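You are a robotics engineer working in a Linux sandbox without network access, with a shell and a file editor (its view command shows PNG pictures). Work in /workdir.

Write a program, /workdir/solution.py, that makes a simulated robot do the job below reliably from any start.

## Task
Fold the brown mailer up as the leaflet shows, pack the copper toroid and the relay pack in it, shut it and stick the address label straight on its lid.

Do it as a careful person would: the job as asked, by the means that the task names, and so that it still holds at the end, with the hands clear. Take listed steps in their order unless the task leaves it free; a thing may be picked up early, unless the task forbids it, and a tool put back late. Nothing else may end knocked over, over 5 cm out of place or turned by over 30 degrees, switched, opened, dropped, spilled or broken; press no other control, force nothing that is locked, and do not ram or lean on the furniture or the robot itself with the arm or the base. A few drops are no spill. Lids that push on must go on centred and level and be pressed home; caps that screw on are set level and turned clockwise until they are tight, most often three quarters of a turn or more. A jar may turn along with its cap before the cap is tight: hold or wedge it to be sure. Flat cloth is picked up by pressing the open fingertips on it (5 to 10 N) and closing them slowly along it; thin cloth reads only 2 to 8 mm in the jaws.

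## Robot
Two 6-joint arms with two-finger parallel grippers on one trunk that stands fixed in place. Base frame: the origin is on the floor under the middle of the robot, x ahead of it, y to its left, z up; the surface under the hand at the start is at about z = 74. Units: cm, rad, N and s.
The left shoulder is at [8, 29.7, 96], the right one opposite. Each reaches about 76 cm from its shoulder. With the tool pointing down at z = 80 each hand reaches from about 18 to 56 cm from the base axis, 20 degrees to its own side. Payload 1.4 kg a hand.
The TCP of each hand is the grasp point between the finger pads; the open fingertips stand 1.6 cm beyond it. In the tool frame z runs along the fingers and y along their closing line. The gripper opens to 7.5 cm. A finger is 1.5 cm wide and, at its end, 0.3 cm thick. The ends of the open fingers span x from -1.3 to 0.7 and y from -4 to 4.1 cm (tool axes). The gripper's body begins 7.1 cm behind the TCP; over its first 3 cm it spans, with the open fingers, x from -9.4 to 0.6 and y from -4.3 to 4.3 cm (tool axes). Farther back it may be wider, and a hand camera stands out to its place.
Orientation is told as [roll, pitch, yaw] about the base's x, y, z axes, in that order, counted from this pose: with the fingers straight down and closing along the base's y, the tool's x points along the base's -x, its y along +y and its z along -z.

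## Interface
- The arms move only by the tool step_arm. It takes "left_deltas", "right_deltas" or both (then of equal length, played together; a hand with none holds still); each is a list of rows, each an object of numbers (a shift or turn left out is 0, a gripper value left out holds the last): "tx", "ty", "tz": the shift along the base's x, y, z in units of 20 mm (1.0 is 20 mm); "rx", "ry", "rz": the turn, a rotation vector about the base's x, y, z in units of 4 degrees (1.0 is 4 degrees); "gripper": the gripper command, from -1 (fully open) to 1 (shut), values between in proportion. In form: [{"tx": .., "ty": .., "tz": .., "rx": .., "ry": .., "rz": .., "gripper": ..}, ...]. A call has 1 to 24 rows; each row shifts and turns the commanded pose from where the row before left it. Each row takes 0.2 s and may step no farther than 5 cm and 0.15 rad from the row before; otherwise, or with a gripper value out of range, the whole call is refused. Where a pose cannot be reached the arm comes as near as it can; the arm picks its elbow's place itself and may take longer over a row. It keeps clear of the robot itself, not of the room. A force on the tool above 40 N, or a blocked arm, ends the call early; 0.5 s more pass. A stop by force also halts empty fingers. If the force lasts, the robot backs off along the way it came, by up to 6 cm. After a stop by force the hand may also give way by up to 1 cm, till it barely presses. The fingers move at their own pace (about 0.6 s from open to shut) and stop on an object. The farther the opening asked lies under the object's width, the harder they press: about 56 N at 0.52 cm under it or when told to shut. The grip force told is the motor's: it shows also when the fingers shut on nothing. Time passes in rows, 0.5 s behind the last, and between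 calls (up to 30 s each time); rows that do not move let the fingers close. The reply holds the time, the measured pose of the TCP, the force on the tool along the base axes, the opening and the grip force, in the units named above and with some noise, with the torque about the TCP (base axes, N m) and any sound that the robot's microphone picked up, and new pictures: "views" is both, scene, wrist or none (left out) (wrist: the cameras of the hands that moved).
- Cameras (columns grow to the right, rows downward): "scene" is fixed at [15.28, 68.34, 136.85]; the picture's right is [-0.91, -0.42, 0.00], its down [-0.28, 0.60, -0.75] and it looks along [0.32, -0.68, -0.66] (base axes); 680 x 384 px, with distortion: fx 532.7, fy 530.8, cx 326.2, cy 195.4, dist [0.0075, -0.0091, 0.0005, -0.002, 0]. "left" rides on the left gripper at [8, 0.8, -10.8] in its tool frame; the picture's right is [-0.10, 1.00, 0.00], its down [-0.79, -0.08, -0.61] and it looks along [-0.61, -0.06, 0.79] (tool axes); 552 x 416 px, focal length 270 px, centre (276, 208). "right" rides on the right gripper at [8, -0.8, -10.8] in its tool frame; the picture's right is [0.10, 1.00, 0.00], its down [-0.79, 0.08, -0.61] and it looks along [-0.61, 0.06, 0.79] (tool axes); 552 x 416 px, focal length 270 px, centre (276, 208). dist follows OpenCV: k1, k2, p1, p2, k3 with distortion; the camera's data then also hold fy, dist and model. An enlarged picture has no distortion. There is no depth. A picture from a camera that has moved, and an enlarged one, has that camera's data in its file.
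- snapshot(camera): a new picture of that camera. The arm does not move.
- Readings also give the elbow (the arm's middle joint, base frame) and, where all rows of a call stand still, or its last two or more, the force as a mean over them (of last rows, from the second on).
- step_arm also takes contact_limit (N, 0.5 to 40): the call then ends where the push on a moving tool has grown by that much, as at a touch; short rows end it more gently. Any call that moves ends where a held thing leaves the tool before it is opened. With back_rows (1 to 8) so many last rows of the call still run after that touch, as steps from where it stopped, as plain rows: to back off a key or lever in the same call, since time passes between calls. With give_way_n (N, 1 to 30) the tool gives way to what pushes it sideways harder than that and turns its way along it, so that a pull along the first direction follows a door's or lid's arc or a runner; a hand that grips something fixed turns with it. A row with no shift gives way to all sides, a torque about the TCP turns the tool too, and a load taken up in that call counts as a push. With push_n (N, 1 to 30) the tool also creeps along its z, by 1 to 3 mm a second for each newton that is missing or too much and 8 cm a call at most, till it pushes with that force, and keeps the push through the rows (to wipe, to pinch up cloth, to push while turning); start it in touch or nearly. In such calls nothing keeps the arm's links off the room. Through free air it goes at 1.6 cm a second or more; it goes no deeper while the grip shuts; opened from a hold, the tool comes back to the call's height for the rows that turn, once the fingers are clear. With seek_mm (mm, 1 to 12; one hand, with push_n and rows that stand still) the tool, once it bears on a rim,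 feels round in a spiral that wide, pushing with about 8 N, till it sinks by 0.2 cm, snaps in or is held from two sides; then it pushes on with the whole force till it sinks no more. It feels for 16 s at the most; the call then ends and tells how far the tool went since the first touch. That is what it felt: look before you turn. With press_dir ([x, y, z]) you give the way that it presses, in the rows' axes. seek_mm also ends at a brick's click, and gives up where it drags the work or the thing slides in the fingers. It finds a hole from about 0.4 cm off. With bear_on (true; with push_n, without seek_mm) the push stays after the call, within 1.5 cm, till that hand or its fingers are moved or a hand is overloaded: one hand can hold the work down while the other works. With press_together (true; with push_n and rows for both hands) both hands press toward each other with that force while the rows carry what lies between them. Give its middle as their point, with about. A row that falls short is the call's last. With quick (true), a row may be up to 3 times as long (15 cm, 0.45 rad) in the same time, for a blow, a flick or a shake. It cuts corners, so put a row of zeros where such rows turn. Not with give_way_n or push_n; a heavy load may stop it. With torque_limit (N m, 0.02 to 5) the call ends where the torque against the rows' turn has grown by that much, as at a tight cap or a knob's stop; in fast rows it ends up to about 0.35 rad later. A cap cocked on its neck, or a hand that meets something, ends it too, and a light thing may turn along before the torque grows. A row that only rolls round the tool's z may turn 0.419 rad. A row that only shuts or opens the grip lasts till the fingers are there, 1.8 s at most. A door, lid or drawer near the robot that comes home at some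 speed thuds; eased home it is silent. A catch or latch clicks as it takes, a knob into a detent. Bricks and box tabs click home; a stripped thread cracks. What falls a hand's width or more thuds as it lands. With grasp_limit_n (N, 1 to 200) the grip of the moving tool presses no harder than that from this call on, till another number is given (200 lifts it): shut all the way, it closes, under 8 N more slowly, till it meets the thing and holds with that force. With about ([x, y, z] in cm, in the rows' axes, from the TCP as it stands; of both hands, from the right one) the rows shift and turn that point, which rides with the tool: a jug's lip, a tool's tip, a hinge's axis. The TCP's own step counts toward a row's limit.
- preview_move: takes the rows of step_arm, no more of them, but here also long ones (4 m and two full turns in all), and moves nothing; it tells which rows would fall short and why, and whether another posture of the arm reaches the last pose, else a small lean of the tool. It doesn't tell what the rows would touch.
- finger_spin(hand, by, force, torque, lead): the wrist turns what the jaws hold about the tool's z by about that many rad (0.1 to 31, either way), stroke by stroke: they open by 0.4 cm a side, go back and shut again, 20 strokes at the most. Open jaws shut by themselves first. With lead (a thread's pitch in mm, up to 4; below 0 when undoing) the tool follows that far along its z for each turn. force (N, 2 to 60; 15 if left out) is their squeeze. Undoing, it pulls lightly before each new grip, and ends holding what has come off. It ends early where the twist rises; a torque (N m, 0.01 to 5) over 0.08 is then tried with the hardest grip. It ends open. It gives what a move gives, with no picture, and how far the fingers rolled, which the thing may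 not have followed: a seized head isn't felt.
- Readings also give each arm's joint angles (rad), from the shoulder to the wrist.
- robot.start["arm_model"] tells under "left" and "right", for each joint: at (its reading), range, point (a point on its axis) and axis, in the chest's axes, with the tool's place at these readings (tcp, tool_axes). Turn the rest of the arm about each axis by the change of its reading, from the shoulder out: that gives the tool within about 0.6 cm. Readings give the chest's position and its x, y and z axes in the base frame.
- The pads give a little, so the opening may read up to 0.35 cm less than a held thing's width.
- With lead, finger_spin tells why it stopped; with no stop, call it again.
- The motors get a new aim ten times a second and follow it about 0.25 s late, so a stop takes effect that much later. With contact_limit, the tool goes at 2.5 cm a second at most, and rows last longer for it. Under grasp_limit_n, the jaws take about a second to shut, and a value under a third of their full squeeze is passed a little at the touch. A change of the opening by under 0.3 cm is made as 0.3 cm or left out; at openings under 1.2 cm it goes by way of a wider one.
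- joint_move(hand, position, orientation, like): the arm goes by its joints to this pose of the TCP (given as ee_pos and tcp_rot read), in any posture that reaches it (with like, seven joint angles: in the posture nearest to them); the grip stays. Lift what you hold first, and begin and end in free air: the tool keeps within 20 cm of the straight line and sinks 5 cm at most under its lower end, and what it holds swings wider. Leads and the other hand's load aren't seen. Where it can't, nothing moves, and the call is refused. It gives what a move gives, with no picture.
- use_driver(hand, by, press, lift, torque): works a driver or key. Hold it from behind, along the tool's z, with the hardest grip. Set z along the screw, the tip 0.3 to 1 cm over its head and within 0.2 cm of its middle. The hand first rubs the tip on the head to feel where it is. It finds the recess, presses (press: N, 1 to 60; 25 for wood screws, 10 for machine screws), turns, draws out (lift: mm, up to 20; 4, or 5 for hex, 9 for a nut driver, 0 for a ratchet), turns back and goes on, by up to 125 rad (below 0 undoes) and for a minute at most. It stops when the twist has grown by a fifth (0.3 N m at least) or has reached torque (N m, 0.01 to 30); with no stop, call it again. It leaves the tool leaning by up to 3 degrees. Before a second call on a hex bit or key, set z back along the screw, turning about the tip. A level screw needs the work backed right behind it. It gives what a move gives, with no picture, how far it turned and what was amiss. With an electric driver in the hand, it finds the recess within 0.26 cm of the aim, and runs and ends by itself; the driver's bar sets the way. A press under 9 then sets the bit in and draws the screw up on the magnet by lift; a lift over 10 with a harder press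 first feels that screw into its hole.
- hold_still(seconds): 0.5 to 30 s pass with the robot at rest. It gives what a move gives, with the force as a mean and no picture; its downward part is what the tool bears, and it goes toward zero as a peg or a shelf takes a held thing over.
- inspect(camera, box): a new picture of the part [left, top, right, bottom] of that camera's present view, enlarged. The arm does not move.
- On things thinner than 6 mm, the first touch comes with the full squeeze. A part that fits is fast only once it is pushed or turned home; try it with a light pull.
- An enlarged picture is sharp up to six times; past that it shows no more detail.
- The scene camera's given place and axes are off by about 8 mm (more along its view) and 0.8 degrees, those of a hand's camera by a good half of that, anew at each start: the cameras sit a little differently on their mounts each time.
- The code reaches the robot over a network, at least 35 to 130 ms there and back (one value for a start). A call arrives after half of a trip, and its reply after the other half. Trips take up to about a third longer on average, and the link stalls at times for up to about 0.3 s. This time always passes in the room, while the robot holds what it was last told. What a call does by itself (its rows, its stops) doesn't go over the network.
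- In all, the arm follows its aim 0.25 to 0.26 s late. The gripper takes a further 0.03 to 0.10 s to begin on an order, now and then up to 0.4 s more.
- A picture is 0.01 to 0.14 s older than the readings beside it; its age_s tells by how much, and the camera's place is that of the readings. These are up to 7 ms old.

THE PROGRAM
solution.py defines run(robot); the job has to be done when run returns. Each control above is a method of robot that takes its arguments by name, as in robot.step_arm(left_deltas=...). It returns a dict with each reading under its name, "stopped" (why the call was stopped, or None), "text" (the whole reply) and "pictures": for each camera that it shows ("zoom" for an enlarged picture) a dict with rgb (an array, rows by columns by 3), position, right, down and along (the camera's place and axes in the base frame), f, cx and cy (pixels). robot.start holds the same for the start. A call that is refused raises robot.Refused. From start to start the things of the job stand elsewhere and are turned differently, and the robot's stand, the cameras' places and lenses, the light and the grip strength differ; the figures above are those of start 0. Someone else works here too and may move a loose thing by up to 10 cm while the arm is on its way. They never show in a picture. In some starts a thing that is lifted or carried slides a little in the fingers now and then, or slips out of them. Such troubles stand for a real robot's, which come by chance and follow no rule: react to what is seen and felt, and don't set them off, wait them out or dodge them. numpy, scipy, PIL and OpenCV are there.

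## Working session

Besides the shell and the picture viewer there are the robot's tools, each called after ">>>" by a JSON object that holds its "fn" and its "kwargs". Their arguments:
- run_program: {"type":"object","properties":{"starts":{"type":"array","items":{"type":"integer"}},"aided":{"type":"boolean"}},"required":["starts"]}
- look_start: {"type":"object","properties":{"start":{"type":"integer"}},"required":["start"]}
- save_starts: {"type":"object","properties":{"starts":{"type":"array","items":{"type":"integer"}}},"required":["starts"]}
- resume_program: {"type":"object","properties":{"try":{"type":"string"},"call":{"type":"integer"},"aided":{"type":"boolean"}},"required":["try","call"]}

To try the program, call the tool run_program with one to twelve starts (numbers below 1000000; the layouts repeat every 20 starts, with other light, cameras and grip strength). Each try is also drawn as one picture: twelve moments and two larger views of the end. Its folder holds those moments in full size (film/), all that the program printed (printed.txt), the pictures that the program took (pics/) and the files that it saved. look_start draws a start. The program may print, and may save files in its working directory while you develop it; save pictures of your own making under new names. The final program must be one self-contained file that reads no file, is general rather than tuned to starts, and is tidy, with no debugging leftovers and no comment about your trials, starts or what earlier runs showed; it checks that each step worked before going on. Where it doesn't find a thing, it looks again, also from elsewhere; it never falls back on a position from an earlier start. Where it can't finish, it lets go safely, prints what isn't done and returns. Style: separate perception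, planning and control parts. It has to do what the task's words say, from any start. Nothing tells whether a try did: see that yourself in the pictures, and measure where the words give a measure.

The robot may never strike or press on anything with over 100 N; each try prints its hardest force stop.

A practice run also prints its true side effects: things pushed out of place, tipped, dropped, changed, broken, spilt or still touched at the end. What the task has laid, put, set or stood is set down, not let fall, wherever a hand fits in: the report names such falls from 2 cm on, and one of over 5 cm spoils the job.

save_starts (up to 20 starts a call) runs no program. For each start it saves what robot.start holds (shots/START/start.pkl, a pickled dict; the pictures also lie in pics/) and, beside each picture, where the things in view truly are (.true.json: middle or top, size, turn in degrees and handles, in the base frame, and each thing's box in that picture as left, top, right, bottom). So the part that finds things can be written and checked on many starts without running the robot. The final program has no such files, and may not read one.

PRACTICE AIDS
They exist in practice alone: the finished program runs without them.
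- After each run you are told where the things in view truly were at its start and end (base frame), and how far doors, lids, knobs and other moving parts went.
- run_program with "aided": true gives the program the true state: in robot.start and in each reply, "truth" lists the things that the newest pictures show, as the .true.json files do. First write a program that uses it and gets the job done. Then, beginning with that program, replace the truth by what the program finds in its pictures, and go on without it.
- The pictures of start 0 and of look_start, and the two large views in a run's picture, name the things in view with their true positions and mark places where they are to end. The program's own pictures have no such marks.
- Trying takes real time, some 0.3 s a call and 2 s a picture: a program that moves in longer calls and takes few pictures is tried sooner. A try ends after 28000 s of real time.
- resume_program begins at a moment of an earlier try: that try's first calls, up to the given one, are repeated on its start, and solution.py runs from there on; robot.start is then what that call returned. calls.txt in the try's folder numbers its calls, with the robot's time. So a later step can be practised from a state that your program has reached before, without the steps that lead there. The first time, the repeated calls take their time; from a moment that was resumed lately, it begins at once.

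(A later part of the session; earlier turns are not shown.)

```bash
cd /workdir && cat src/36_pushes.py
```

```text
def _finger_surface():
    """Points over the finger on the tool's +y side, with the jaws shut."""
    points = []
    for back in np.r_[np.arange(0, 3, 0.25), np.arange(3, 7.3, 0.5)]:
        low, high, thickness = finger_section(back)
        points += [(x, y, TIP - back) for x in np.linspace(low, high, 3 + int(2 * (high - low))) for y in (0, thickness)]
    return np.array(points)


FINGER_SURFACE = _finger_surface()


def leaning(side, back, camera):
    """Tool axes with the wrist so many degrees toward the mailer's right and toward its front."""
    return aimed(Z + X * math.tan(rad(side)) - Y * math.tan(rad(back)), camera)


class Stage:
    """A moment of a push: hinge angles (degrees), the fingertip's spot on the panel, the tool's axes, the force,
    how far the finger stays off the panel, and the opening."""

    def __init__(self, angles, spot, axes, force=0.0, off=0.0, width=0.0):
        self.angles, self.spot, self.axes, self.force, self.off, self.width = angles, vec(*spot), axes, force, off, width

    def toward(self, other, share):
        mix = lambda a, b: a + (b - a) * share
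        return Stage({name: mix(angle, other.angles[name]) for name, angle in self.angles.items()},
                     mix(self.spot, other.spot), blend(pose(rotation=self.axes), pose(rotation=other.axes), share)[:3, :3],
                     mix(self.force, other.force), mix(self.off, other.off), mix(self.width, other.width))


class Push:
    """Turns panels by pushing on the outside of one of them with a finger, while the other hand holds the mailer."""

    GAIN, CORRECTIONS = 1.2, 2  # N for each cm that the finger trails, and how often that is made up at a stage

    def __init__(self, hand, panel, angles, stages, returns, holds, finger=0, touched=(), reach_in=4.5):
        """`returns` are the stages on the way back; `finger` picks one of the open fingers by its side of the tool;
        `touched` are further panels that the fingers may touch; `holds` gives the other hand's choices for a frame."""
        self.hand, self.panel, self.rest, self.stages, self.returns = hand, panel, angles, stages, returns
        self.holds, self.finger, self.touched, self.hold, self.reach_in = holds, finger, [panel, *touched], None, reach_in

    def tip(self, stage):
        return vec(0, self.finger * stage.width / 2, TIP)

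    def angles(self, stage):
        return {**self.rest, **{name: rad(angle) for name, angle in stage.angles.items()}}

    def normal(self, stage):
        return panel_poses(self.angles(stage))[self.panel][:3, 2]

    def step(self, stage, more=np.zeros(3)):
        """The step at which the finger lies against the panel, by its tip or by its face."""
        panel = panel_poses(self.angles(stage))[self.panel]
        tool = placed(stage.axes, apply(panel, vec(*stage.spot, 0)), self.tip(stage))
        sides = [self.finger] if stage.width else (-1, 1)
        surface = np.vstack([(FINGER_SURFACE + Y * stage.width / 2) * [1, side, 1] for side in sides])
        local = apply(inv(panel) @ tool, surface)
        through = np.where(inside_polygon(PANELS[self.panel][3], local), local[:, 2], -np.inf)
        first = np.argmax(through)
        return Step(pose(-panel[:3, 2] * (through[first] + stage.off)) @ tool, stage.width,
                    panel[:3, :3] @ self.force(stage) + more, surface[first])

    def force(self, stage):
        """The finger's force, in the axes of the flat blank."""
        return stage.force * Z

    def between(self, a, b, stride=0.9):
        """The stages after a up to b, one for each row."""
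        stages = (a, a.toward(b, 0.5), b)
        tools = [self.step(stage).target for stage in stages]
        tips = [apply(tool, self.tip(stage)) for tool, stage in zip(tools, stages)]
        count = math.ceil(max(np.linalg.norm(np.diff(tips, axis=0), axis=1).sum() / stride, gap(tools[0], tools[2])[1] / 0.07, 1))
        return [a.toward(b, (i + 1) / count) for i in range(count)]

    def drawn_back(self, stage, share=1.0):
        return self.step(stage).target @ pose(-Z * self.reach_in * share)

    def fits(self, room, frame, _):
        """Whether both hands have room with the mailer in this frame; chooses the holding hand's pose."""
        stages = self.stages[:1] + [a.toward(b, share) for a, b in zip(self.stages, self.stages[1:]) for share in (0.5, 1)]
        stroke = [self.step(stage) for stage in stages]
        ends = [Step(self.drawn_back(stage), stage.width) for stage in (self.stages[0], self.returns[-1])]
        if not room.allows(self.hand, [step.within(frame) for step in stroke + ends], None):
            return False
        states = [self.angles(stage) for stage in stages]
        others = [name for name in PANEL_NAMES if name not in self.touched]
        for state, step in zip(states, stroke):
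            postures = room.postures(self.hand, frame @ step.target, step.width)
            if (card_gap(postures, standing_card(frame, [state], self.touched), slice(None)) + room.give < 0.2
                    or card_gap(postures, standing_card(frame, [state], others), slice(FINGER_BALLS, None)) + room.give < 0.3):
                return False
        if self.holds is None:
            return True
        self.hold = choose_hold(room, OTHER[self.hand], frame, self.holds(frame), stroke + ends,
                                states + [self.angles(self.returns[-1])])
        return self.hold is not None


class Swing(Push):
    """Turns a panel that is gripped by its faces; the stages give the tool's axes in the flat blank."""

    def step(self, stage, more=np.zeros(3)):
        panel = panel_poses(self.angles(stage))[self.panel]
        return Step(panel @ placed(stage.axes, vec(*stage.spot, CARD / 2), (0, 0, TIP)), stage.width, more)

    def nearest_stage(self, tool):
        course = (stage for a, b in zip(self.stages[1:], self.stages[2:]) for stage in self.between(a, b))
        return min(course, key=lambda stage: gap(self.step(stage).target, tool)[0])


def pressing(hand, points):
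    return lambda frame: presses(hand, points, frame)


def among(holds):
    return lambda _: holds


def card_gap(postures, card, balls):
    """Least distance from some of a hand's balls to these points of card."""
    return (cKDTree(card).query(postures.centres[balls])[0] - postures.radii[balls]).min() if len(card) else np.inf


def back_wall_pushes(angles, end, hands=HANDS, hold=None):
    """The ways to lift the back wall over by the side edge of the tuck; a hold may be given that the other hand keeps."""
    start = deg(angles["back"])
    for lean, back, turn in ((48, 20, 0), (48, 35, 0), (48, 28, 25), (48, 35, 25), (48, 42, 0), (40, 28, 0)):
        for hand in hands:
            s = SIDES[hand]
            stage = lambda wall, force, off=0.0: Stage(
                {"back": wall, "lid": 9 * force, "tuck": 2 * force}, (5.6 * s, 21),
                leaning(s * lean, np.interp(wall, [20, 80], [back, 0]), heading(rad(s * turn - 90))), force, off)
            stages = [stage(start, 0, np.interp(start, [12, 19], [0.3, 1.5]))]
            stages += [stage(wall, 0.9) for wall in np.linspace(start + 12, end, max(2, math.ceil((end - start) / 30)))]
            anchors = [(-u * s, v) for u, v in ((12, -2.5), (13.5, -2.5), (16.5, -2.5), (13.5, 1), (16.5, 2))]
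            yield Push(hand, "tuck", {**angles, "tilt": 0.0}, stages, [stage(0.56 * end, 0, 0.8)],
                       among([hold]) if hold else pressing(OTHER[hand], anchors))


class BaseTilt:
    """Starts the crease of the flat back wall: one hand presses that wall down, the other tilts the base up by the front wall
    and then goes under the tuck. On the way down it draws the tuck out from under whatever stands behind it."""

    SET = 20  # degrees that the crease keeps

    def __init__(self, grip, tilt, end):
        self.hand, self.grip, self.tilt, self.end = grip.hand, grip, tilt, end
        self.lowering = grip.lifting([24, 24, 24, 21, 18, 15, 12, 9, 6, 3, 0],
                                     [0.8, 1.6, 2.4, 2.4, 2.2, 1.8, 1.3, 0.8, 0.4, 0.1, 0])
        self.hold = self.push = None

    def fits(self, room, frame, angles):
        holder, tilts = OTHER[self.hand], np.linspace(0, self.tilt, 4)
        stroke = [Step(self.grip.approach, self.grip.width)] + self.grip.lifting(tilts)
        held = [Step(self.grip.first, self.grip.width), Step(self.grip.tool, self.grip.width),
                Step(self.grip.tool, force=self.grip.force)]
        if not room.allows(self.hand, [step.within(frame) for step in stroke + held + self.lowering[2::2]], None):
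            return False
        states = [{**angles, "front": rad(89), "tilt": tilt, "back": tilt} for tilt in rad(tilts)]
        spots = [(u * SIDES[holder], 6.3) for u in (6.5, 10.5)]
        self.hold = choose_hold(room, holder, frame, presses(holder, spots, frame), stroke, states)
        if self.hold is None:
            return False
        self.push = fitting(room, frame, back_wall_pushes({**angles, "back": rad(self.SET)}, self.end, [self.hand]), angles)
        return self.push is not None

    def push_at(self, room, frame, angles):
        """The push for the back wall as it really stands."""
        return fitting(room, frame, back_wall_pushes(angles, self.end, [self.hand], self.push.hold), angles) or self.push


def base_tilts(angles):
    grips = [FrontGrip(hand, angles, *grip) for grip in ((4.4, 38), (3.4, 48, 3.3), (2.6, 57, 3.7)) for hand in HANDS]
    return [BaseTilt(grip, tilt, end) for end in (132, 100) for tilt in (56, 50) for grip in grips]


def front_wall_raisings(hands, angles):
    """The ways to fold the front wall over, and before that to raise it if it is too flat to get behind."""
    return [Together(front_folds()) if angles["front"] > rad(15) else Together(front_folds(), pinches(hands))]


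def back_wall_uprightings(angles):
    """The ways to hold the back wall against its ears' stop, so that it stays nearly upright."""
    for push in back_wall_pushes(angles, 97):
        push.returns[0].angles["back"] = 84
        yield push


def wall_creases(angles):
    """The ways to press the raised back wall as far over as it goes, so that it will stay upright."""
    for lean, back, u in ((52, -14, 0), (58, -14, 0), (52, -20, 2)):
        for hand, s in SIDES.items():
            axes = lambda wall: leaning(s * lean, np.interp(wall, [75, 105, 145], [back, 0, 8]), -Y)
            stage = lambda wall, force, off=0.0: Stage({"back": wall, "lid": 3 * force}, (u * s, 13.2), axes(wall), force, off)
            stages = [stage(deg(angles["back"]), 0, 1.5), stage(105, 0.6), stage(130, 1.2), stage(143, 3.5)]
            yield Push(hand, "lid", angles, stages, [stage(110, 0), stage(84, 0, 1)],
                       pressing(OTHER[hand], [(-u * s, -2.5) for u in (12, 13.5, 16.5)]), touched=["tuck"])


def back_ear_pushes(side, angles, end=152):
    """The ways to sweep an ear of the back wall round until it nearly lies on that wall."""
    name, s = side + " back ear", SIDES[side]
    start = deg(angles[name])
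    for lean, back, turn in ((55, 46, 100), (53, 40, 90)):
        axes = leaning(s * lean, back, s * heading(rad(-s * turn)))
        stage = lambda ear, force, off=0.0: Stage({name: ear, "back": np.interp(ear, [60, 150], [91, 72])},
                                                  (11.6 * s, HALF_WIDTH + np.interp(ear, [0, 156], [2.4, 1.9])), axes, force, off)
        stages = [stage(start, 0, 1.6)] + [stage(ear, np.interp(ear, [30, 90], [2.2, 1.5]))
                                           for ear in np.linspace(start + 25, end, math.ceil((end - start) / 32))]
        yield Push(side, name, {**angles, "front": rad(89)}, stages, [stage(120, 0), stage(88, 0, 0.7)],
                   among(front_grips(OTHER[side], angles)))


def front_ear_swings(side, angles):
    """The ways to grip an ear of the front wall from above and turn it round, if need be with that wall leant outward."""
    name, s, wall = side + " front ear", SIDES[side], deg(angles["front"])
    for out, (end, slant, start) in itertools.product((0, 6, 12), ((160, 0, 20), (156, 8, 24), (160, 0, 32))):
        axes, start = aimed(-Y - s * X * math.tan(rad(slant)), -s * X), max(start, deg(angles[name]))
        stage = lambda ear, width=0: Stage({name: ear, "front": wall - out * (ear > start)}, (11.5 * s, -7.1), axes, 0, 0, width)
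        yield Swing(side, name, angles, [stage(start, 5), stage(start), stage(90), stage(end)], [stage(94), stage(94, 2.5)],
                    pressing(OTHER[side], [(-u * s, v) for u, v in ((5, 0), (12, 0), (13.5, -2.5))]), touched=["front"])


def roll_pushes(side, angles):
    """The ways to raise a side wall and curl its strip over the ears, ending with a finger on either side of it."""
    s = SIDES[side]
    names = [side + part for part in (" outer", " top", " inner")]
    for back in (31, 36, 25):
        def stage(wall, top, inner, reach, lean, force, width=0.0):
            return Stage(dict(zip(names, (wall, top, inner))), (s * (15.11 + reach), np.interp(wall, [15, 70], [-2.5, 0])),
                         leaning(s * lean, np.interp(wall, [20, 90], [5, back]), -Y), force, 0, width)
        stages = [stage(5, 4, 3, 4.4, 52, 0), stage(15, 12, 6, 4.2, 48, 0.7), stage(40, 22, 10, 3.6, 32, 0.7),
                  stage(65, 22, 10, 3.6, 15, 0.7), stage(88, 24, 10, 3.6, 5, 0.8), stage(92, 48, 12, 3.6, 0, 1.6, 3.0),
                  stage(91, 76, 12, 3.8, 0, 1.6, 5.8), stage(90, 96, 20, 4.0, 0, 1.6, 5.2),
                  stage(90, 96, 48, 4.2, 0, 1.6, 3.8), stage(90, 90, 70, 4.2, 0, 1.6, 2.4)]
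        yield Push(side, names[2], {**angles, "front": rad(89)}, stages, stages[-1:], among(front_grips(OTHER[side], angles)), s,
                   names[:2] + [side + " front ear", side + " back ear"])


def rolls(sides, angles):
    return (push for side in sides for push in roll_pushes(side, angles))


def across(side, slant):
    """Tool axes for gripping a panel by its faces, with the wrist toward the blank's back and so far to one side."""
    return aimed(Y * math.cos(rad(slant)) + SIDES[side] * X * math.sin(rad(slant)), SIDES[side] * X - Y)


def tuck_grips(hand, angles, then):
    """Holds on the flat tuck's side edge, which take the lid from some hinge angles to others."""
    flats = [placed(across(hand, slant), vec(5.6 * SIDES[hand], 20.8, CARD / 2), (0, 0, TIP)) for slant in (79, 85)]
    return [Grip(panel_poses(then)["tuck"] @ flat, ("tuck",), panel_poses(angles)["tuck"] @ flat, 1, 3.4) for flat in flats]


def leaned(angles, lean):
    """The hinge angles once the lid has been taken to a slope in degrees, with the back wall giving its share."""
    wall = angles["back"] + 0.35 * (rad(lean) - slope(angles, "lid"))
    return {**angles, "back": wall, "lid": rad(lean) - wall}


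def swing(hand, name, angles, spot, axes, course, holds):
    """Grips a panel and takes it through a course of slopes for the lid and angles for itself; the last is its rest."""
    def stage(state, width=0):
        lid = leaned(angles, state[0])
        return Stage({"back": deg(lid["back"]), "lid": deg(lid["lid"]), name: state[1]}, spot, axes, 0, 0, width)
    return Swing(hand, name, angles, [stage(course[0], 5.5)] + [stage(state) for state in course[:-1]],
                 [stage(course[-1]), stage(course[-1], 2.5)], among(holds), touched=["lid", "tuck", hand + " wing"])


def wing_swings(side, angles):
    """The ways to crease a wing while the other hand holds the lid upright, with the tuck bent out of the way."""
    name, held = side + " wing", {**angles, "tuck": angles["tuck"] - rad(11)}
    for end in (152, 148, 143):
        course = [(88, angle) for angle in (deg(angles[name]), 75, end, 92)]
        for slant in (35, 32):
            yield swing(side, name, held, (11.7 * SIDES[side], 15.3), across(side, slant), course,
                        tuck_grips(OTHER[side], angles, leaned(held, 88)))


def tuck_swings(angles):
    """The ways to crease the tuck, while the other hand tilts the mailer back to bring the turn within the wrist's range."""
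    for tilt in (20, 24, 28, 32):
        for slant in (60, 50, 72):
            for hand, s in SIDES.items():
                stage = lambda tuck, share, width=0: Stage({"tilt": tilt * share, "lid": -4 * share, "tuck": tuck}, (5.7 * s, 21.1),
                                                           across(hand, slant), 0, 0, width)
                start, grips = deg(angles["tuck"]), [FrontGrip(OTHER[hand], angles, 2.6, low, 3.7, 3.2) for low in (59, 55)]
                yield Swing(hand, "tuck", angles, [stage(start, 0, 5), stage(start, 0), stage(max(start, 45), 0.7), stage(109, 1)],
                            [stage(75, 0.5), stage(60, 0), stage(60, 0, 2)], among(grips),
                            touched=["lid", hand + " wing"], reach_in=3.6)


def lid_presses(hand, frame, spot, force):
    """Ways to press on the level lid."""
    return presses(hand, [spot], frame, HEIGHT + CARD, force, ("lid", "tuck", *WINGS))


def lid_press(room, frame, spot, force, hands=HANDS):
    """The first hand and hold with room for pressing on a spot of the lid while the other hand rests, or None."""
    for hand in hands:
        resting = room.postures(OTHER[hand], rest_pose(OTHER[hand]))
        for hold in lid_presses(hand, frame, spot, force):
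            stroke = [Step(hold.tool, 0, hold.force).within(frame)]
            apart = clearance(room.commanded(hand, stroke).centres, resting.centres, resting.radii).min()
            if apart > ARM_GAP + 1 and room.allows(hand, stroke, None):
                return hand, hold
    return None


class FrontStop:
    """A finger before the front wall, for the mailer to lean on."""

    width, touched = 0.0, ("front",)

    def __init__(self, axes, along):
        self.tool = placed(axes, vec(along, 0.4 - HALF_WIDTH, 2.6), tip_corner(axes, Y))
        self.force, self.approach = Y * 0.01, pose(vec(0, -2, 2)) @ self.tool

    def taking(self):
        return [Step(pose(vec(0, -y, z)) @ self.tool) for y, z in ((2, 1), (1.8, 0), (1.2, 0), (0.6, 0), (0, 0))]

    def loosening(self):
        return []

    def leaving(self):
        return [Step(pose(vec(0, -y, z)) @ self.tool) for y, z in ((0.6, 0), (1.4, 0.3), (2, 1), (2, 2))]


class Shutting:
    """Shuts the lid with one open hand: its front finger bends the tuck in, the other closes on the lid behind it,
    the wedge so held is led in behind the front wall, and the rear finger presses the lid down. The other hand keeps
    the mailer from sliding."""

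    REACH, WIDE = 3.6, 5.6  # of the fingertips beyond the tuck's crease, and their opening at first

    def __init__(self, hand, angles, side, first):
        """The wrist leans to the side throughout, and at first by so many degrees to the front."""
        self.hand, self.rest, self.hold = hand, angles, None
        self.upright = aimed(Z + SIDES[hand] * X * math.tan(rad(side)), SIDES[hand] * X)
        mixes = lambda a, b, count: np.linspace(a, b, count + 1)[1:]
        lid = deg(angles["lid"])
        ahead = np.clip(lid - 20, 0, 24)
        start = vec(lid, min(deg(angles["tuck"]), 60), first + ahead / 2)
        bent, wedged = vec(10, 100, -20) + ahead * vec(1, 0.3, 1.15), vec(18, 102, self.REACH) + ahead * vec(1, 0.3, 0)
        self.approach = raised(self.step("tuck", start[:2], start[2], self.WIDE).target, 2.5)
        self.bending = [Step(raised(self.approach, -down), self.WIDE) for down in (1, 1.8, 2.4)]
        self.bending += [self.step("tuck", row[:2], row[2], self.WIDE, row[3]) for row in mixes([*start, 0.8], [*bent, 2.5], 7)]
        self.bending += [self.step("tuck", row[:2], *row[2:], 2.5)
                         for row in mixes([*bent, self.WIDE], [*wedged[:2], *self.wedge(*wedged)], 4)]
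        course = [*mixes(wedged, [46, 110, 3.5], 8 - int(ahead / 4)), (49, 114, 3.4), (52, 118, 3.2), (55, 120, 3), (58, 119, 2.8),
                  (62, 115, 2.6), (66, 111, 2.35), (70, 108, 2.1), (74, 105, 1.9)]
        self.leading = [self.step("lid", row[:2], *self.wedge(*row), 3, np.interp(row[0], [20, 60], [2.5, 1])) for row in course]
        self.pressing = [self.step("lid", (lid, 90), lean, width, force) for lid, lean, width, force in (
            (75, 11, 3.8, 3.5), (75.5, 6, 4.2, 4), (76, 2, 4.7, 4), (77, 0, 5.4, 4.5), (79, 0, 6.4, 5), (81, 0, 6.4, 5),
            (84, 0, 6.4, 6), (87, 0, 6.4, 8), (90, 0, 6.4, 10), (90, 0, 6.4, 13), (90, 0, 6.4, 13))]

    def state(self, lid, tuck):
        return {**self.rest, "lid": rad(lid), "tuck": rad(tuck)}

    def wedge(self, lid, tuck, reach):
        """The wrist's lean and the opening with one fingertip on the lid and the other so far along the tuck."""
        along = lambda angle: vec(-math.sin(rad(angle)), math.cos(rad(angle)))
        back, up = -self.REACH * along(lid) - reach * along(lid + tuck)
        return deg(math.atan2(up, back)), math.hypot(back, up)

    def step(self, panel, state, lean, width, down=0.0, forward=0.0):
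        """The step with a fingertip on the tuck or the lid, at these angles of the two; the wrist leans to the front."""
        way, axes = 1 if panel == "tuck" else -1, rot(X * rad(lean)) @ self.upright
        spot = vec(SIDES[self.hand], PANELS["tuck"][1][1] + way * self.REACH, 0)
        tip = vec(0.6, -way * np.sign(self.upright[1, 1]) * width / 2, TIP)
        return Step(placed(axes, apply(panel_poses(self.state(*state))[panel], spot), tip), width, -Z * down - Y * forward, tip)

    def fits(self, room, frame, _):
        stroke = [Step(self.approach, self.WIDE)] + self.bending[::3] + self.leading[::-3] + self.pressing[::2]
        if not room.allows(self.hand, [step.within(frame) for step in stroke], None):
            return False
        s = -SIDES[self.hand]
        stops = [FrontStop(leaning(s * side, front, s * X + Y * turn), s * along)
                 for along in (0, 0.7, 1.5, 2.5, 3.5) for side in (56, 64, 48) for front in (14, 24) for turn in (0, 0.5, 1.2)]
        self.hold = choose_hold(room, OTHER[self.hand], frame, stops, stroke, [self.rest, self.state(46, 110)])
        return self.hold is not None


def shuttings(angles):
    return (Shutting(hand, angles, side, first) for first in (-8, 4) for side in (30, 40) for hand in HANDS)
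```

```bash
cd /workdir && cat src/50_folding.py
```

```text
# ---------------------------------------------------------------- control: working on the card


class Bench:
    """Both hands at work on the mailer."""

    def __init__(self, rig, watcher):
        self.rig, self.belief, self.room, self.arms = rig, rig.belief, rig.room, rig.arms
        self.watcher, self.holding = watcher, rig.belief.holding

    def play(self, frame, options=None, **paths):
        self.rig.play({hand: [step.within(frame) for step in path] for hand, path in paths.items()}, **options or {})

    def slide(self, plan):
        """Slides the mailer along a path under the fingertips, or between them."""
        def step(hand, k, share=1.0, way=np.zeros(3), more=0.0):
            return Step(plan.tools[hand][k], force=share * plan.force(hand, k, way) + more)

        off = lambda hand, k, distance: pose(plan.normals[hand][k] * distance) @ plan.tools[hand][k]
        tips = lambda: np.array([apply(self.arms[hand].tool, FINGERTIP) for hand in HANDS]) * [1, 1, 0]
        self.rig.travel(dict.fromkeys(HANDS, 0), **{hand: off(hand, 0, 3) for hand in HANDS})
        self.rig.settle(*HANDS, within=0.25, tries=2)
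        self.watcher.look(*HANDS)
        self.rig.play({hand: [Step(off(hand, 0, distance)) for distance in (2, 1.1, 0.5, 0.15)]
                       + [step(hand, 0, share) for share in (0.3, 0.65, 1, 1)] for hand in HANDS})
        held, more = apply(inv(self.belief.box), tips()), np.zeros((2, 3))
        self.rig.play({hand: [step(hand, k + 1, way=way) for k, way in enumerate(np.diff(tools[:, :3, 3], axis=0))]
                       for hand, tools in plan.tools.items()})
        for _ in range(3):
            lags = apply(plan.path[-1], held) - tips()
            self.note("slid", "left", lags=lags[:, :2].ravel(), right=self.rig.reply["right_wrist_force"])
            if np.linalg.norm(lags, axis=1).max() < 0.6:
                break
            more = more * (np.sum(more * lags, 1, keepdims=True) > 0) + np.clip(lags, -0.8, 0.8)
            self.rig.play({hand: [step(hand, -1, way=lag, more=extra)] * 2 for hand, lag, extra in zip(HANDS, lags, more)})
        (u, v, _), (x, y, _) = held[1] - held[0], np.diff(tips(), axis=0)[0]
        turn = math.atan2(y, x) - math.atan2(v, u)
        self.belief.put(level(*(tips().mean(0) - rot(Z * turn) @ held.mean(0))[:2], turn), 0.8, 4)
        self.rig.play({hand: [step(hand, -1, share) for share in (0.55, 0)]
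                       + [Step(off(hand, -1, distance)) for distance in (0.5, 1.5, 3)] for hand in HANDS})

    def carry(self, plan):
        """Slides the mailer along a path by its front wall."""
        hand, grip = plan.hand, plan.grip
        self.take_hold(hand, grip, **{OTHER[hand]: rest_pose(OTHER[hand])})
        self.rig.play({hand: [Step(frame @ grip.tool) for frame in plan.path[1:]]})
        self.rig.settle(hand, within=0.2, tries=2)
        self.belief.put(plan.path[-1], 0.6, 3)
        self.holding[hand] = (plan.path[-1], grip)
        self.release(hand)

    def tip(self, hand, frame, own=(0, 0, TIP)):
        """Where a point of the tool is, in the mailer's frame."""
        return apply(inv(frame) @ self.arms[hand].tool, own)

    def stand_on(self, hand, frame, start, at, press):
        """Touches down gently; returns the press to ask for so that the force read comes to the wanted one."""
        gentle = press - 7
        self.play(frame, **{hand: touch_down(start, gentle, at)})
        return float(np.clip(press + gentle - self.rig.reply[hand + "_wrist_force"][2], gentle, press + 2))

    def pinch(self, plan, attempt):
        """Shuts the fingers of one hand on a panel's edge, from try to try a little differently, and raises it."""
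        hand, name, other = plan.hand, plan.edge.name, OTHER[plan.hand]
        self.rig.travel({hand: OPEN}, **{hand: self.belief.box @ raised(plan.start(), 3.5), other: rest_pose(other)})
        self.watcher.look(hand)
        frame, angle = self.belief.box, self.belief.angles[name] * (self.belief.angles[name] > rad(4))
        start, at = plan.start(angle, attempt), plan.standing if angle else plan.middle
        self.rig.go(speed=1, **{hand: frame @ raised(start, 0.7 + plan.edge.length * math.sin(angle))})
        self.rig.settle(hand, within=0.1)
        if angle:
            self.rig.go(speed=0.5, **{hand: frame @ raised(start, 0.7)})
        press = self.stand_on(hand, frame, start, at, plan.TRIES[attempt % len(plan.TRIES)][2])
        self.play(frame, plan.SQUEEZE, **{hand: [Step(start, 6.0, -Z * press, at)] * 5})
        path = plan.rolling(start, plan.FIRST_ROLL * np.arange(1, 5) / 4, press + 2)
        self.play(frame, plan.SQUEEZE, **{hand: path})
        self.note("catch", hand, attempt=attempt, press=press, squeeze=self.rig.reply[hand + "_finger_force"])
        if self.arms[hand].opening < plan.WIDTH + 0.4 or self.rig.reply[hand + "_finger_force"] < 4:
            self.open_pinch(hand, frame, path[-1])
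            raise Trouble("the fingers did not catch the edge")
        path = plan.rolling(start, np.r_[plan.FIRST_ROLL, np.linspace(plan.FIRST_ROLL, plan.roll, 9)], press + 2)
        self.play(frame, plan.SQUEEZE, **{hand: path})
        self.rig.wait(10)
        self.note("rolled", hand)
        self.open_pinch(hand, frame, path[-1])
        self.belief.expect(name, deg(angle) + 11, 8)

    def open_pinch(self, hand, frame, last):
        self.play(frame, **{hand: [Step(last.target, width, last.force * share, last.at)
                                   for width, share in ((last.width, 0.6), (OPEN, 0.5), (OPEN, 0.4), (OPEN, 0))]})
        self.play(frame, dict(grasp_limit_n=200), **{hand: [Step(raised(last.target, z)) for z in (0.5, 1.5, 3)]})
        self.belief.nudged(0.5, 2)

    def fold_over(self, plan, end=143, dwell=8):
        """Pushes a raised panel over to an angle, so that its crease takes a set."""
        hand, holder, edge, frame = plan.hand, OTHER[plan.hand], plan.edge, self.belief.box
        start = self.belief.angles[edge.name]
        depth = min(plan.DEPTH, edge.length * math.sin(start) - 0.3)
        self.rig.travel(dict.fromkeys(HANDS, 0), **{hand: frame @ plan.tool(start, -1.5, 1.0), holder: frame @ plan.hold.approach})
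        path = [Step(plan.tool(start, depth * k, beyond)) for k, beyond in ((0, 0.9), (1, 0.9), (1, 0.7), (1, 0.4), (1, 0.1))]
        path += [Step(plan.tool(start, depth), force=-edge.out * push) for push in (1.5, 3)]
        self.play(frame, **{hand: path, holder: plan.hold.taking()})
        self.holding[holder] = (frame, plan.hold)
        angles = np.r_[np.arange(deg(start) + 5, 55, 5), np.arange(max(60, deg(start) + 5), end, 9), end]
        extra = 0.0
        for part in np.split(angles, np.searchsorted(angles, [65, 100, 130])):
            path = [Step(plan.tool(rad(a), np.interp(a, [45, 85], [depth, plan.DEPTH])),
                         force=edge.direction(rad(a + 90)) * edge.moment / (edge.length - plan.DEPTH)
                         - edge.out * (np.interp(a, [30, 70], [3, 0]) + extra * math.sin(rad(a)))
                         - Z * np.interp(a, [140, 175], [0, 5]))
                    for a in part]
            if path:
                self.play(frame, **{hand: path})
                lag = self.tip(hand, frame, plan.corner) - apply(path[-1].target, plan.corner)
                extra += 1.5 * (lag @ edge.out) * (part[-1] > 80)
                self.note("at", hand, angle=part[-1], lag=lag)
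        self.rig.wait(dwell)
        path = [Step(plan.tool(rad(a), plan.DEPTH)) for a in np.arange(end - 14, 75, -14)]
        self.play(frame, **{hand: path + [Step(pose(edge.out * 0.5 * k + Z * 0.9 * k) @ path[-1].target) for k in (1, 2, 3)]})
        self.belief.nudged(0.2, 1)
        self.belief.expect(edge.name, 0.56 * end, 7)

    def take_hold(self, holder, hold, widths=None, hinges=(), **goals):
        """Brings the holding hand to its hold, unless it is there already; the other hand goes to its goal.
        The named hinges are measured on the way."""
        widths = dict(widths or {})
        there = holder in self.holding and gap(self.holding[holder][1].tool, hold.tool)[0] < 0.1
        self.release(*goals, *[] if there else [holder])
        if not there:
            widths[holder], goals[holder] = hold.width, self.belief.box @ hold.approach
        if goals:
            self.rig.travel(widths, **goals)
        if not there:
            self.rig.settle(holder, within=0.15, tries=2)
            self.watcher.look(holder, hinges=hinges)
            self.take_down(holder, hold)
        if OTHER[holder] in widths:
            self.rig.settle(OTHER[holder], within=0.25, tries=2)
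            self.watcher.look(OTHER[holder])

    def take_down(self, holder, hold):
        """Takes the holding hand from its approach to its hold."""
        self.holding[holder] = (self.belief.box, hold)
        self.play(self.belief.box, **{holder: hold.taking()})
        self.belief.nudged(0.2, 1.5)
        if isinstance(hold, FrontStop):
            self.rig.settle(holder, within=0.15)
            self.belief.nudged(0.4, 1.5)
        self.note("held", holder)
        if isinstance(hold, Grip) and self.arms[holder].opening < 0.1:
            raise Trouble(f"the holding hand missed the {hold.touched[0]}")
        if isinstance(hold, FrontGrip):
            self.belief.expect("front", 89, 2)

    def release(self, *hands):
        """Takes these hands off the mailer, if they hold it."""
        held = {hand: self.holding.pop(hand) for hand in hands if hand in self.holding}
        for part in (lambda hold: hold.loosening(), lambda hold: hold.leaving()):
            paths = {hand: [step.within(frame) for step in part(hold)] for hand, (frame, hold) in held.items() if part(hold)}
            if paths:
                self.rig.withdraw(paths)
        for _, hold in held.values():
            if isinstance(hold, FrontGrip) and not self.watcher.locked:
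                self.belief.expect("front", deg(hold.wall), 4)

    def reach_in(self, plan):
        first = plan.stages[0]
        self.play(self.belief.box, **{plan.hand: [Step(plan.drawn_back(first, share)) for share in (0.75, 0.5, 0.3, 0.15, 0, 0)]})

    def push(self, plan, dwell=0):
        first = plan.stages[0]
        self.take_hold(OTHER[plan.hand], plan.hold, {plan.hand: first.width},
                       **{plan.hand: self.belief.box @ plan.drawn_back(first)})
        self.reach_in(plan)
        self.sweep(plan)
        self.come_back(plan, plan.stages[-1], dwell)

    def swing(self, plan, dwell):
        """Creases a panel by gripping it and turning it about its hinge."""
        hand, (first, gripped) = plan.hand, plan.stages[:2]
        self.take_hold(OTHER[hand], plan.hold, {hand: first.width}, **{hand: self.belief.box @ plan.drawn_back(first)})
        self.reach_in(plan)
        self.play(self.belief.box, **{hand: [plan.step(gripped)] * 4})
        self.note("gripped", hand)
        if self.arms[hand].opening < 0.1:
            raise Trouble(f"the fingers missed the {plan.panel}")
        try:
            self.sweep(plan, 1, feedback=plan.panel in WINGS)
        except Trouble:
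            self.come_back(plan, plan.nearest_stage(inv(self.belief.box) @ self.arms[hand].tool))
            raise
        self.come_back(plan, plan.stages[-1], dwell)
        self.release(OTHER[hand])
        self.belief.nudged(0.5, 2)

    def roll(self, plan):
        """Raises a side wall, rolls its strip over the ears and presses the tab home."""
        side, holder, s = plan.hand, OTHER[plan.hand], SIDES[plan.hand]
        axes = plan.stages[0].axes
        under = lambda out, height=0.0: placed(axes, vec(s * (19.2 + out), -2.6, 0.9 + height), tip_corner(axes, -Z))
        self.take_hold(holder, plan.hold, {side: 0}, **{side: self.belief.box @ under(3.5, 2)})
        frame, grip = self.belief.box, self.holding[holder][1]
        own = lambda steps: [step.within(inv(frame) @ self.holding[holder][0]) for step in steps]
        self.play(frame, **{holder: own(grip.rocking((1.5, 3.5, 5.5, 7.5, 9, 9))),
                            side: [Step(under(3.5, height)) for height in (1.5, 1, 0.6, 0.3, 0.1, 0)]})
        self.rig.settle(*HANDS, within=0.15, tries=2)
        self.play(frame, **{side: [Step(under(out)) for out in (2.6, 1.7, 0.8, 0)]})
        self.note("under", side)
        self.play(frame, **{holder: own(grip.rocking((7.5, 5.5, 3.5, 1.5, 0)) + [Step(grip.tool, force=grip.force)]),
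                            side: [plan.step(stage) for stage in plan.between(*plan.stages[:2], 0.7)]})
        self.sweep(plan, 1, feedback=False)
        self.note("curled", side)
        self.belief.nudged(0.4, 1.5)
        self.seat_tab(side, frame, plan.stages[-1].axes)
        for part in ("outer", "top", "inner", "front ear", "back ear"):
            self.belief.expect(f"{side} {part}", 89.5, 1)
            self.watcher.locked.add(f"{side} {part}")
        self.belief.expect("front", 88, 3)

    def seat_tab(self, side, frame, axes):
        """Squeezes a rolled wall and strokes it downward until its tab clicks."""
        astride, clicks = lambda z: placed(axes, vec(SIDES[side] * 8.4, 0, z), (0, 0, TIP)), self.rig.clicks
        self.play(frame, **{side: [Step(astride(1.6), 1.7)] * 2 + [Step(astride(1.9), 0)] * 4})
        for squeeze in (6, 7.5, 10, 12):
            self.play(frame, dict(grasp_limit_n=squeeze), **{side: [Step(astride(1.9), 0)] * 6})
            self.note("light", side)
            if self.arms[side].opening < 0.6:
                break
            self.play(frame, **{side: [Step(astride(z), 0, -Z * squeeze * k)
                                       for z, k in ((1.6, 0.3), (1.3, 0.6), (1, 0.9), (0.7, 1.2), (0.7, 1.2))]})
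            self.note("stroked", side)
            self.play(frame, dict(grasp_limit_n=200), **{side: [Step(astride(1.2), 0)] + [Step(astride(1.2), 1.6)] * 3})
            if self.rig.clicks > clicks:
                break
            self.play(frame, **{side: [Step(astride(1.9), 1.6)] * 2 + [Step(astride(1.9), 0)] * 4})
        self.rig.withdraw({side: [Step(frame @ astride(1.4) @ pose(-Z * back), 3) for back in (0, 0, 1, 3, 5, 7)]},
                          grasp_limit_n=200)
        if self.rig.clicks == clicks:
            raise Trouble(f"the {side} wall's tab did not click")

    def shut(self, plan):
        """Leads the creased tuck in behind the front wall and presses the lid down."""
        hand, holder = plan.hand, OTHER[plan.hand]
        self.take_hold(holder, plan.hold, {hand: plan.WIDE}, **{hand: self.belief.box @ plan.approach})
        frame = self.belief.box
        try:
            self.play(frame, **{hand: plan.bending})
            self.note("wedged", hand)
            self.keep_to(hand, frame, plan.leading)
            self.note("led", hand)
            self.play(frame, **{hand: plan.pressing})
            self.note("pressed", hand)
            if self.tip(hand, frame, plan.pressing[-1].at)[2] > HEIGHT + 0.45:
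                raise Trouble("the lid did not go down")
            self.rig.wait(30)
            for name in ("lid", "tuck", *WINGS):
                self.belief.expect(name, 90, 3)
        finally:
            self.belief.nudged(0.5, 2)
            last = self.arms[hand].goal
            self.rig.withdraw({hand: [Step(last, force=-Z * press) for press in (4, 0)]
                               + [Step(raised(last, z), OPEN) for z in (0.5, 1.5, 3)]})
            self.rig.rise(hand, TABLE_Z + 19)

    def press_lid(self, hand, hold):
        """Holds the lid down until its crease has taken a set."""
        self.rig.travel({hand: 0}, **{hand: self.belief.box @ raised(hold.tool, 4.5), OTHER[hand]: rest_pose(OTHER[hand])})
        self.play(self.belief.box, **{hand: [Step(raised(hold.tool, z), force=-Z * 3) for z in (3.5, 2.7, 2, 1.5)] + hold.taking()})
        self.rig.wait(30)
        self.note("pressed", hand)
        self.play(self.belief.box, **{hand: hold.leaving()})
        self.belief.expect("lid", 87, 4)

    def keep_to(self, hand, frame, path):
        """Plays a path bit by bit, pushing the harder the farther the fingers trail it."""
        more, way = np.zeros(3), unit(apply(path[-1].target, path[-1].at) - apply(path[0].target, path[0].at))
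        for first in range(0, len(path), 2):
            part = path[first:first + 2]
            for _ in range(4):
                self.play(frame, **{hand: [Step(step.target, step.width, step.force + more, step.at) for step in part]})
                part = part[-1:]
                lag = apply(part[0].target, part[0].at) - self.tip(hand, frame, part[0].at)
                more = more + Push.GAIN * lag
                if np.linalg.norm(lag) < 0.25:
                    break
            self.note("kept", hand, lag=lag, more=more)
            if lag @ way > 0.9:
                raise Trouble("something is in the hand's way")

    def tilt_base(self, plan):
        """Creases the flat back wall till a finger gets under the tuck, and lifts it over; one hand always holds the base."""
        hand, holder = plan.hand, OTHER[plan.hand]
        self.take_hold(hand, plan.grip, {holder: 0}, **{holder: self.belief.box @ plan.hold.approach})
        frame, grip = self.holding[hand]
        self.take_down(holder, plan.hold)
        self.play(frame, **{hand: grip.lifting(np.linspace(0, plan.tilt, 14)[1:])})
        self.rig.wait(8)
        self.note("tilted", hand)
        if self.arms[hand].opening < 0.1:
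            raise Trouble("the front wall slipped from the fingers")
        self.play(frame, **{hand: grip.lifting(np.linspace(plan.tilt, 24, 7)[1:])})
        self.release(holder)
        self.play(frame, **{hand: plan.lowering + [Step(grip.tool, force=grip.force)] * 2})
        self.belief.expect("back", plan.SET, 6)
        self.belief.nudged(0.4, 2)
        self.take_hold(holder, plan.push.hold, hinges=["back"])
        self.note("handed", holder)
        if self.belief.angles["back"] < rad(15):
            raise Trouble("the back wall has not risen")
        self.push(plan.push_at(self.room, self.belief.box, self.belief.angles))

    def act(self, plan, stages, more=np.zeros(3), then=()):
        """Takes the working hand through these stages of a push, and the holding hand along if it has to tilt the mailer."""
        paths = {plan.hand: [step.within(self.belief.box) for step in [plan.step(stage, more) for stage in stages] + list(then)]}
        if "tilt" in stages[0].angles:
            frame, grip = self.holding[OTHER[plan.hand]]
            paths[OTHER[plan.hand]] = [step.within(frame) for step in grip.lifting([stage.angles["tilt"] for stage in stages])]
        self.rig.play(paths)

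    def sweep(self, plan, first=0, feedback=True):
        """Carries out a push from one of its stages on; the holding hand stays down."""
        hand, frame = plan.hand, self.belief.box
        more = np.zeros(3)
        for a, b in zip(plan.stages[first:], plan.stages[first + 1:]):
            stages = plan.between(a, b)
            for _ in range(1 + plan.CORRECTIONS):
                self.act(plan, stages, more)
                lag = apply(plan.step(b).target, plan.tip(b)) - self.tip(hand, frame, plan.tip(b))
                more, stages = more + plan.GAIN * feedback * lag, [b]
                more *= min(1.0, 5 / (np.linalg.norm(more) + 1e-9))
                if (abs(lag @ plan.normal(b)) < 0.45 and np.linalg.norm(lag) < 0.8) or not feedback:
                    break
            self.note("at", hand, angles=np.array(list(b.angles.values())), lag=lag, more=more)
            if feedback and np.linalg.norm(lag) > 2:
                raise Trouble(f"the finger slipped on the {plan.panel}")

    def come_back(self, plan, stage, dwell=0):
        """Lets the crease take its set, and follows the panel back from a stage."""
        hand, frame = plan.hand, self.belief.box
        if dwell:
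            self.rig.wait(dwell)
        self.note("pushed", hand)
        stages = [stage] + plan.returns
        self.act(plan, [stage for a, b in zip(stages, stages[1:]) for stage in plan.between(a, b, 2.0)])
        self.play(frame, **{hand: [Step(plan.drawn_back(stages[-1], share)) for share in (0, 0.2, 0.5, 1)]})
        self.belief.nudged(0.2, 1)
        for name, angle in stages[-1].angles.items():
            if name in HINGES and abs(rad(angle) - self.belief.angles[name]) > rad(3):
                self.belief.expect(name, angle, 8)

    def back_off(self):
        """After trouble: lets go of whatever the hands hold or press on, and draws them back."""
        card = cKDTree(apply(self.belief.box, mailer_points(self.belief.angles)))
        for hand in sorted(HANDS, key=lambda hand: hand in self.holding):
            arm = self.arms[hand]
            try:
                if hand in self.holding:
                    self.release(hand)
                elif card.query(apply(arm.tool, FINGERTIP))[0] < 3 or apply(arm.tool, FINGERTIP)[2] < TABLE_Z + 3:
                    width = min(max(arm.opening + 1.5, 2.5), OPEN)
                    self.rig.play({hand: [Step(arm.tool @ pose(-Z * back), width) for back in (0, 0.3, 1, 2.5, 4, 5.5)]},
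                                  grasp_limit_n=200)
                self.rig.grip(hand, arm.width)
            except Trouble:
                self.rig.reset_command(hand)
        self.belief.nudged(0.8, 4)

    def note(self, *_, **__):
        pass
```

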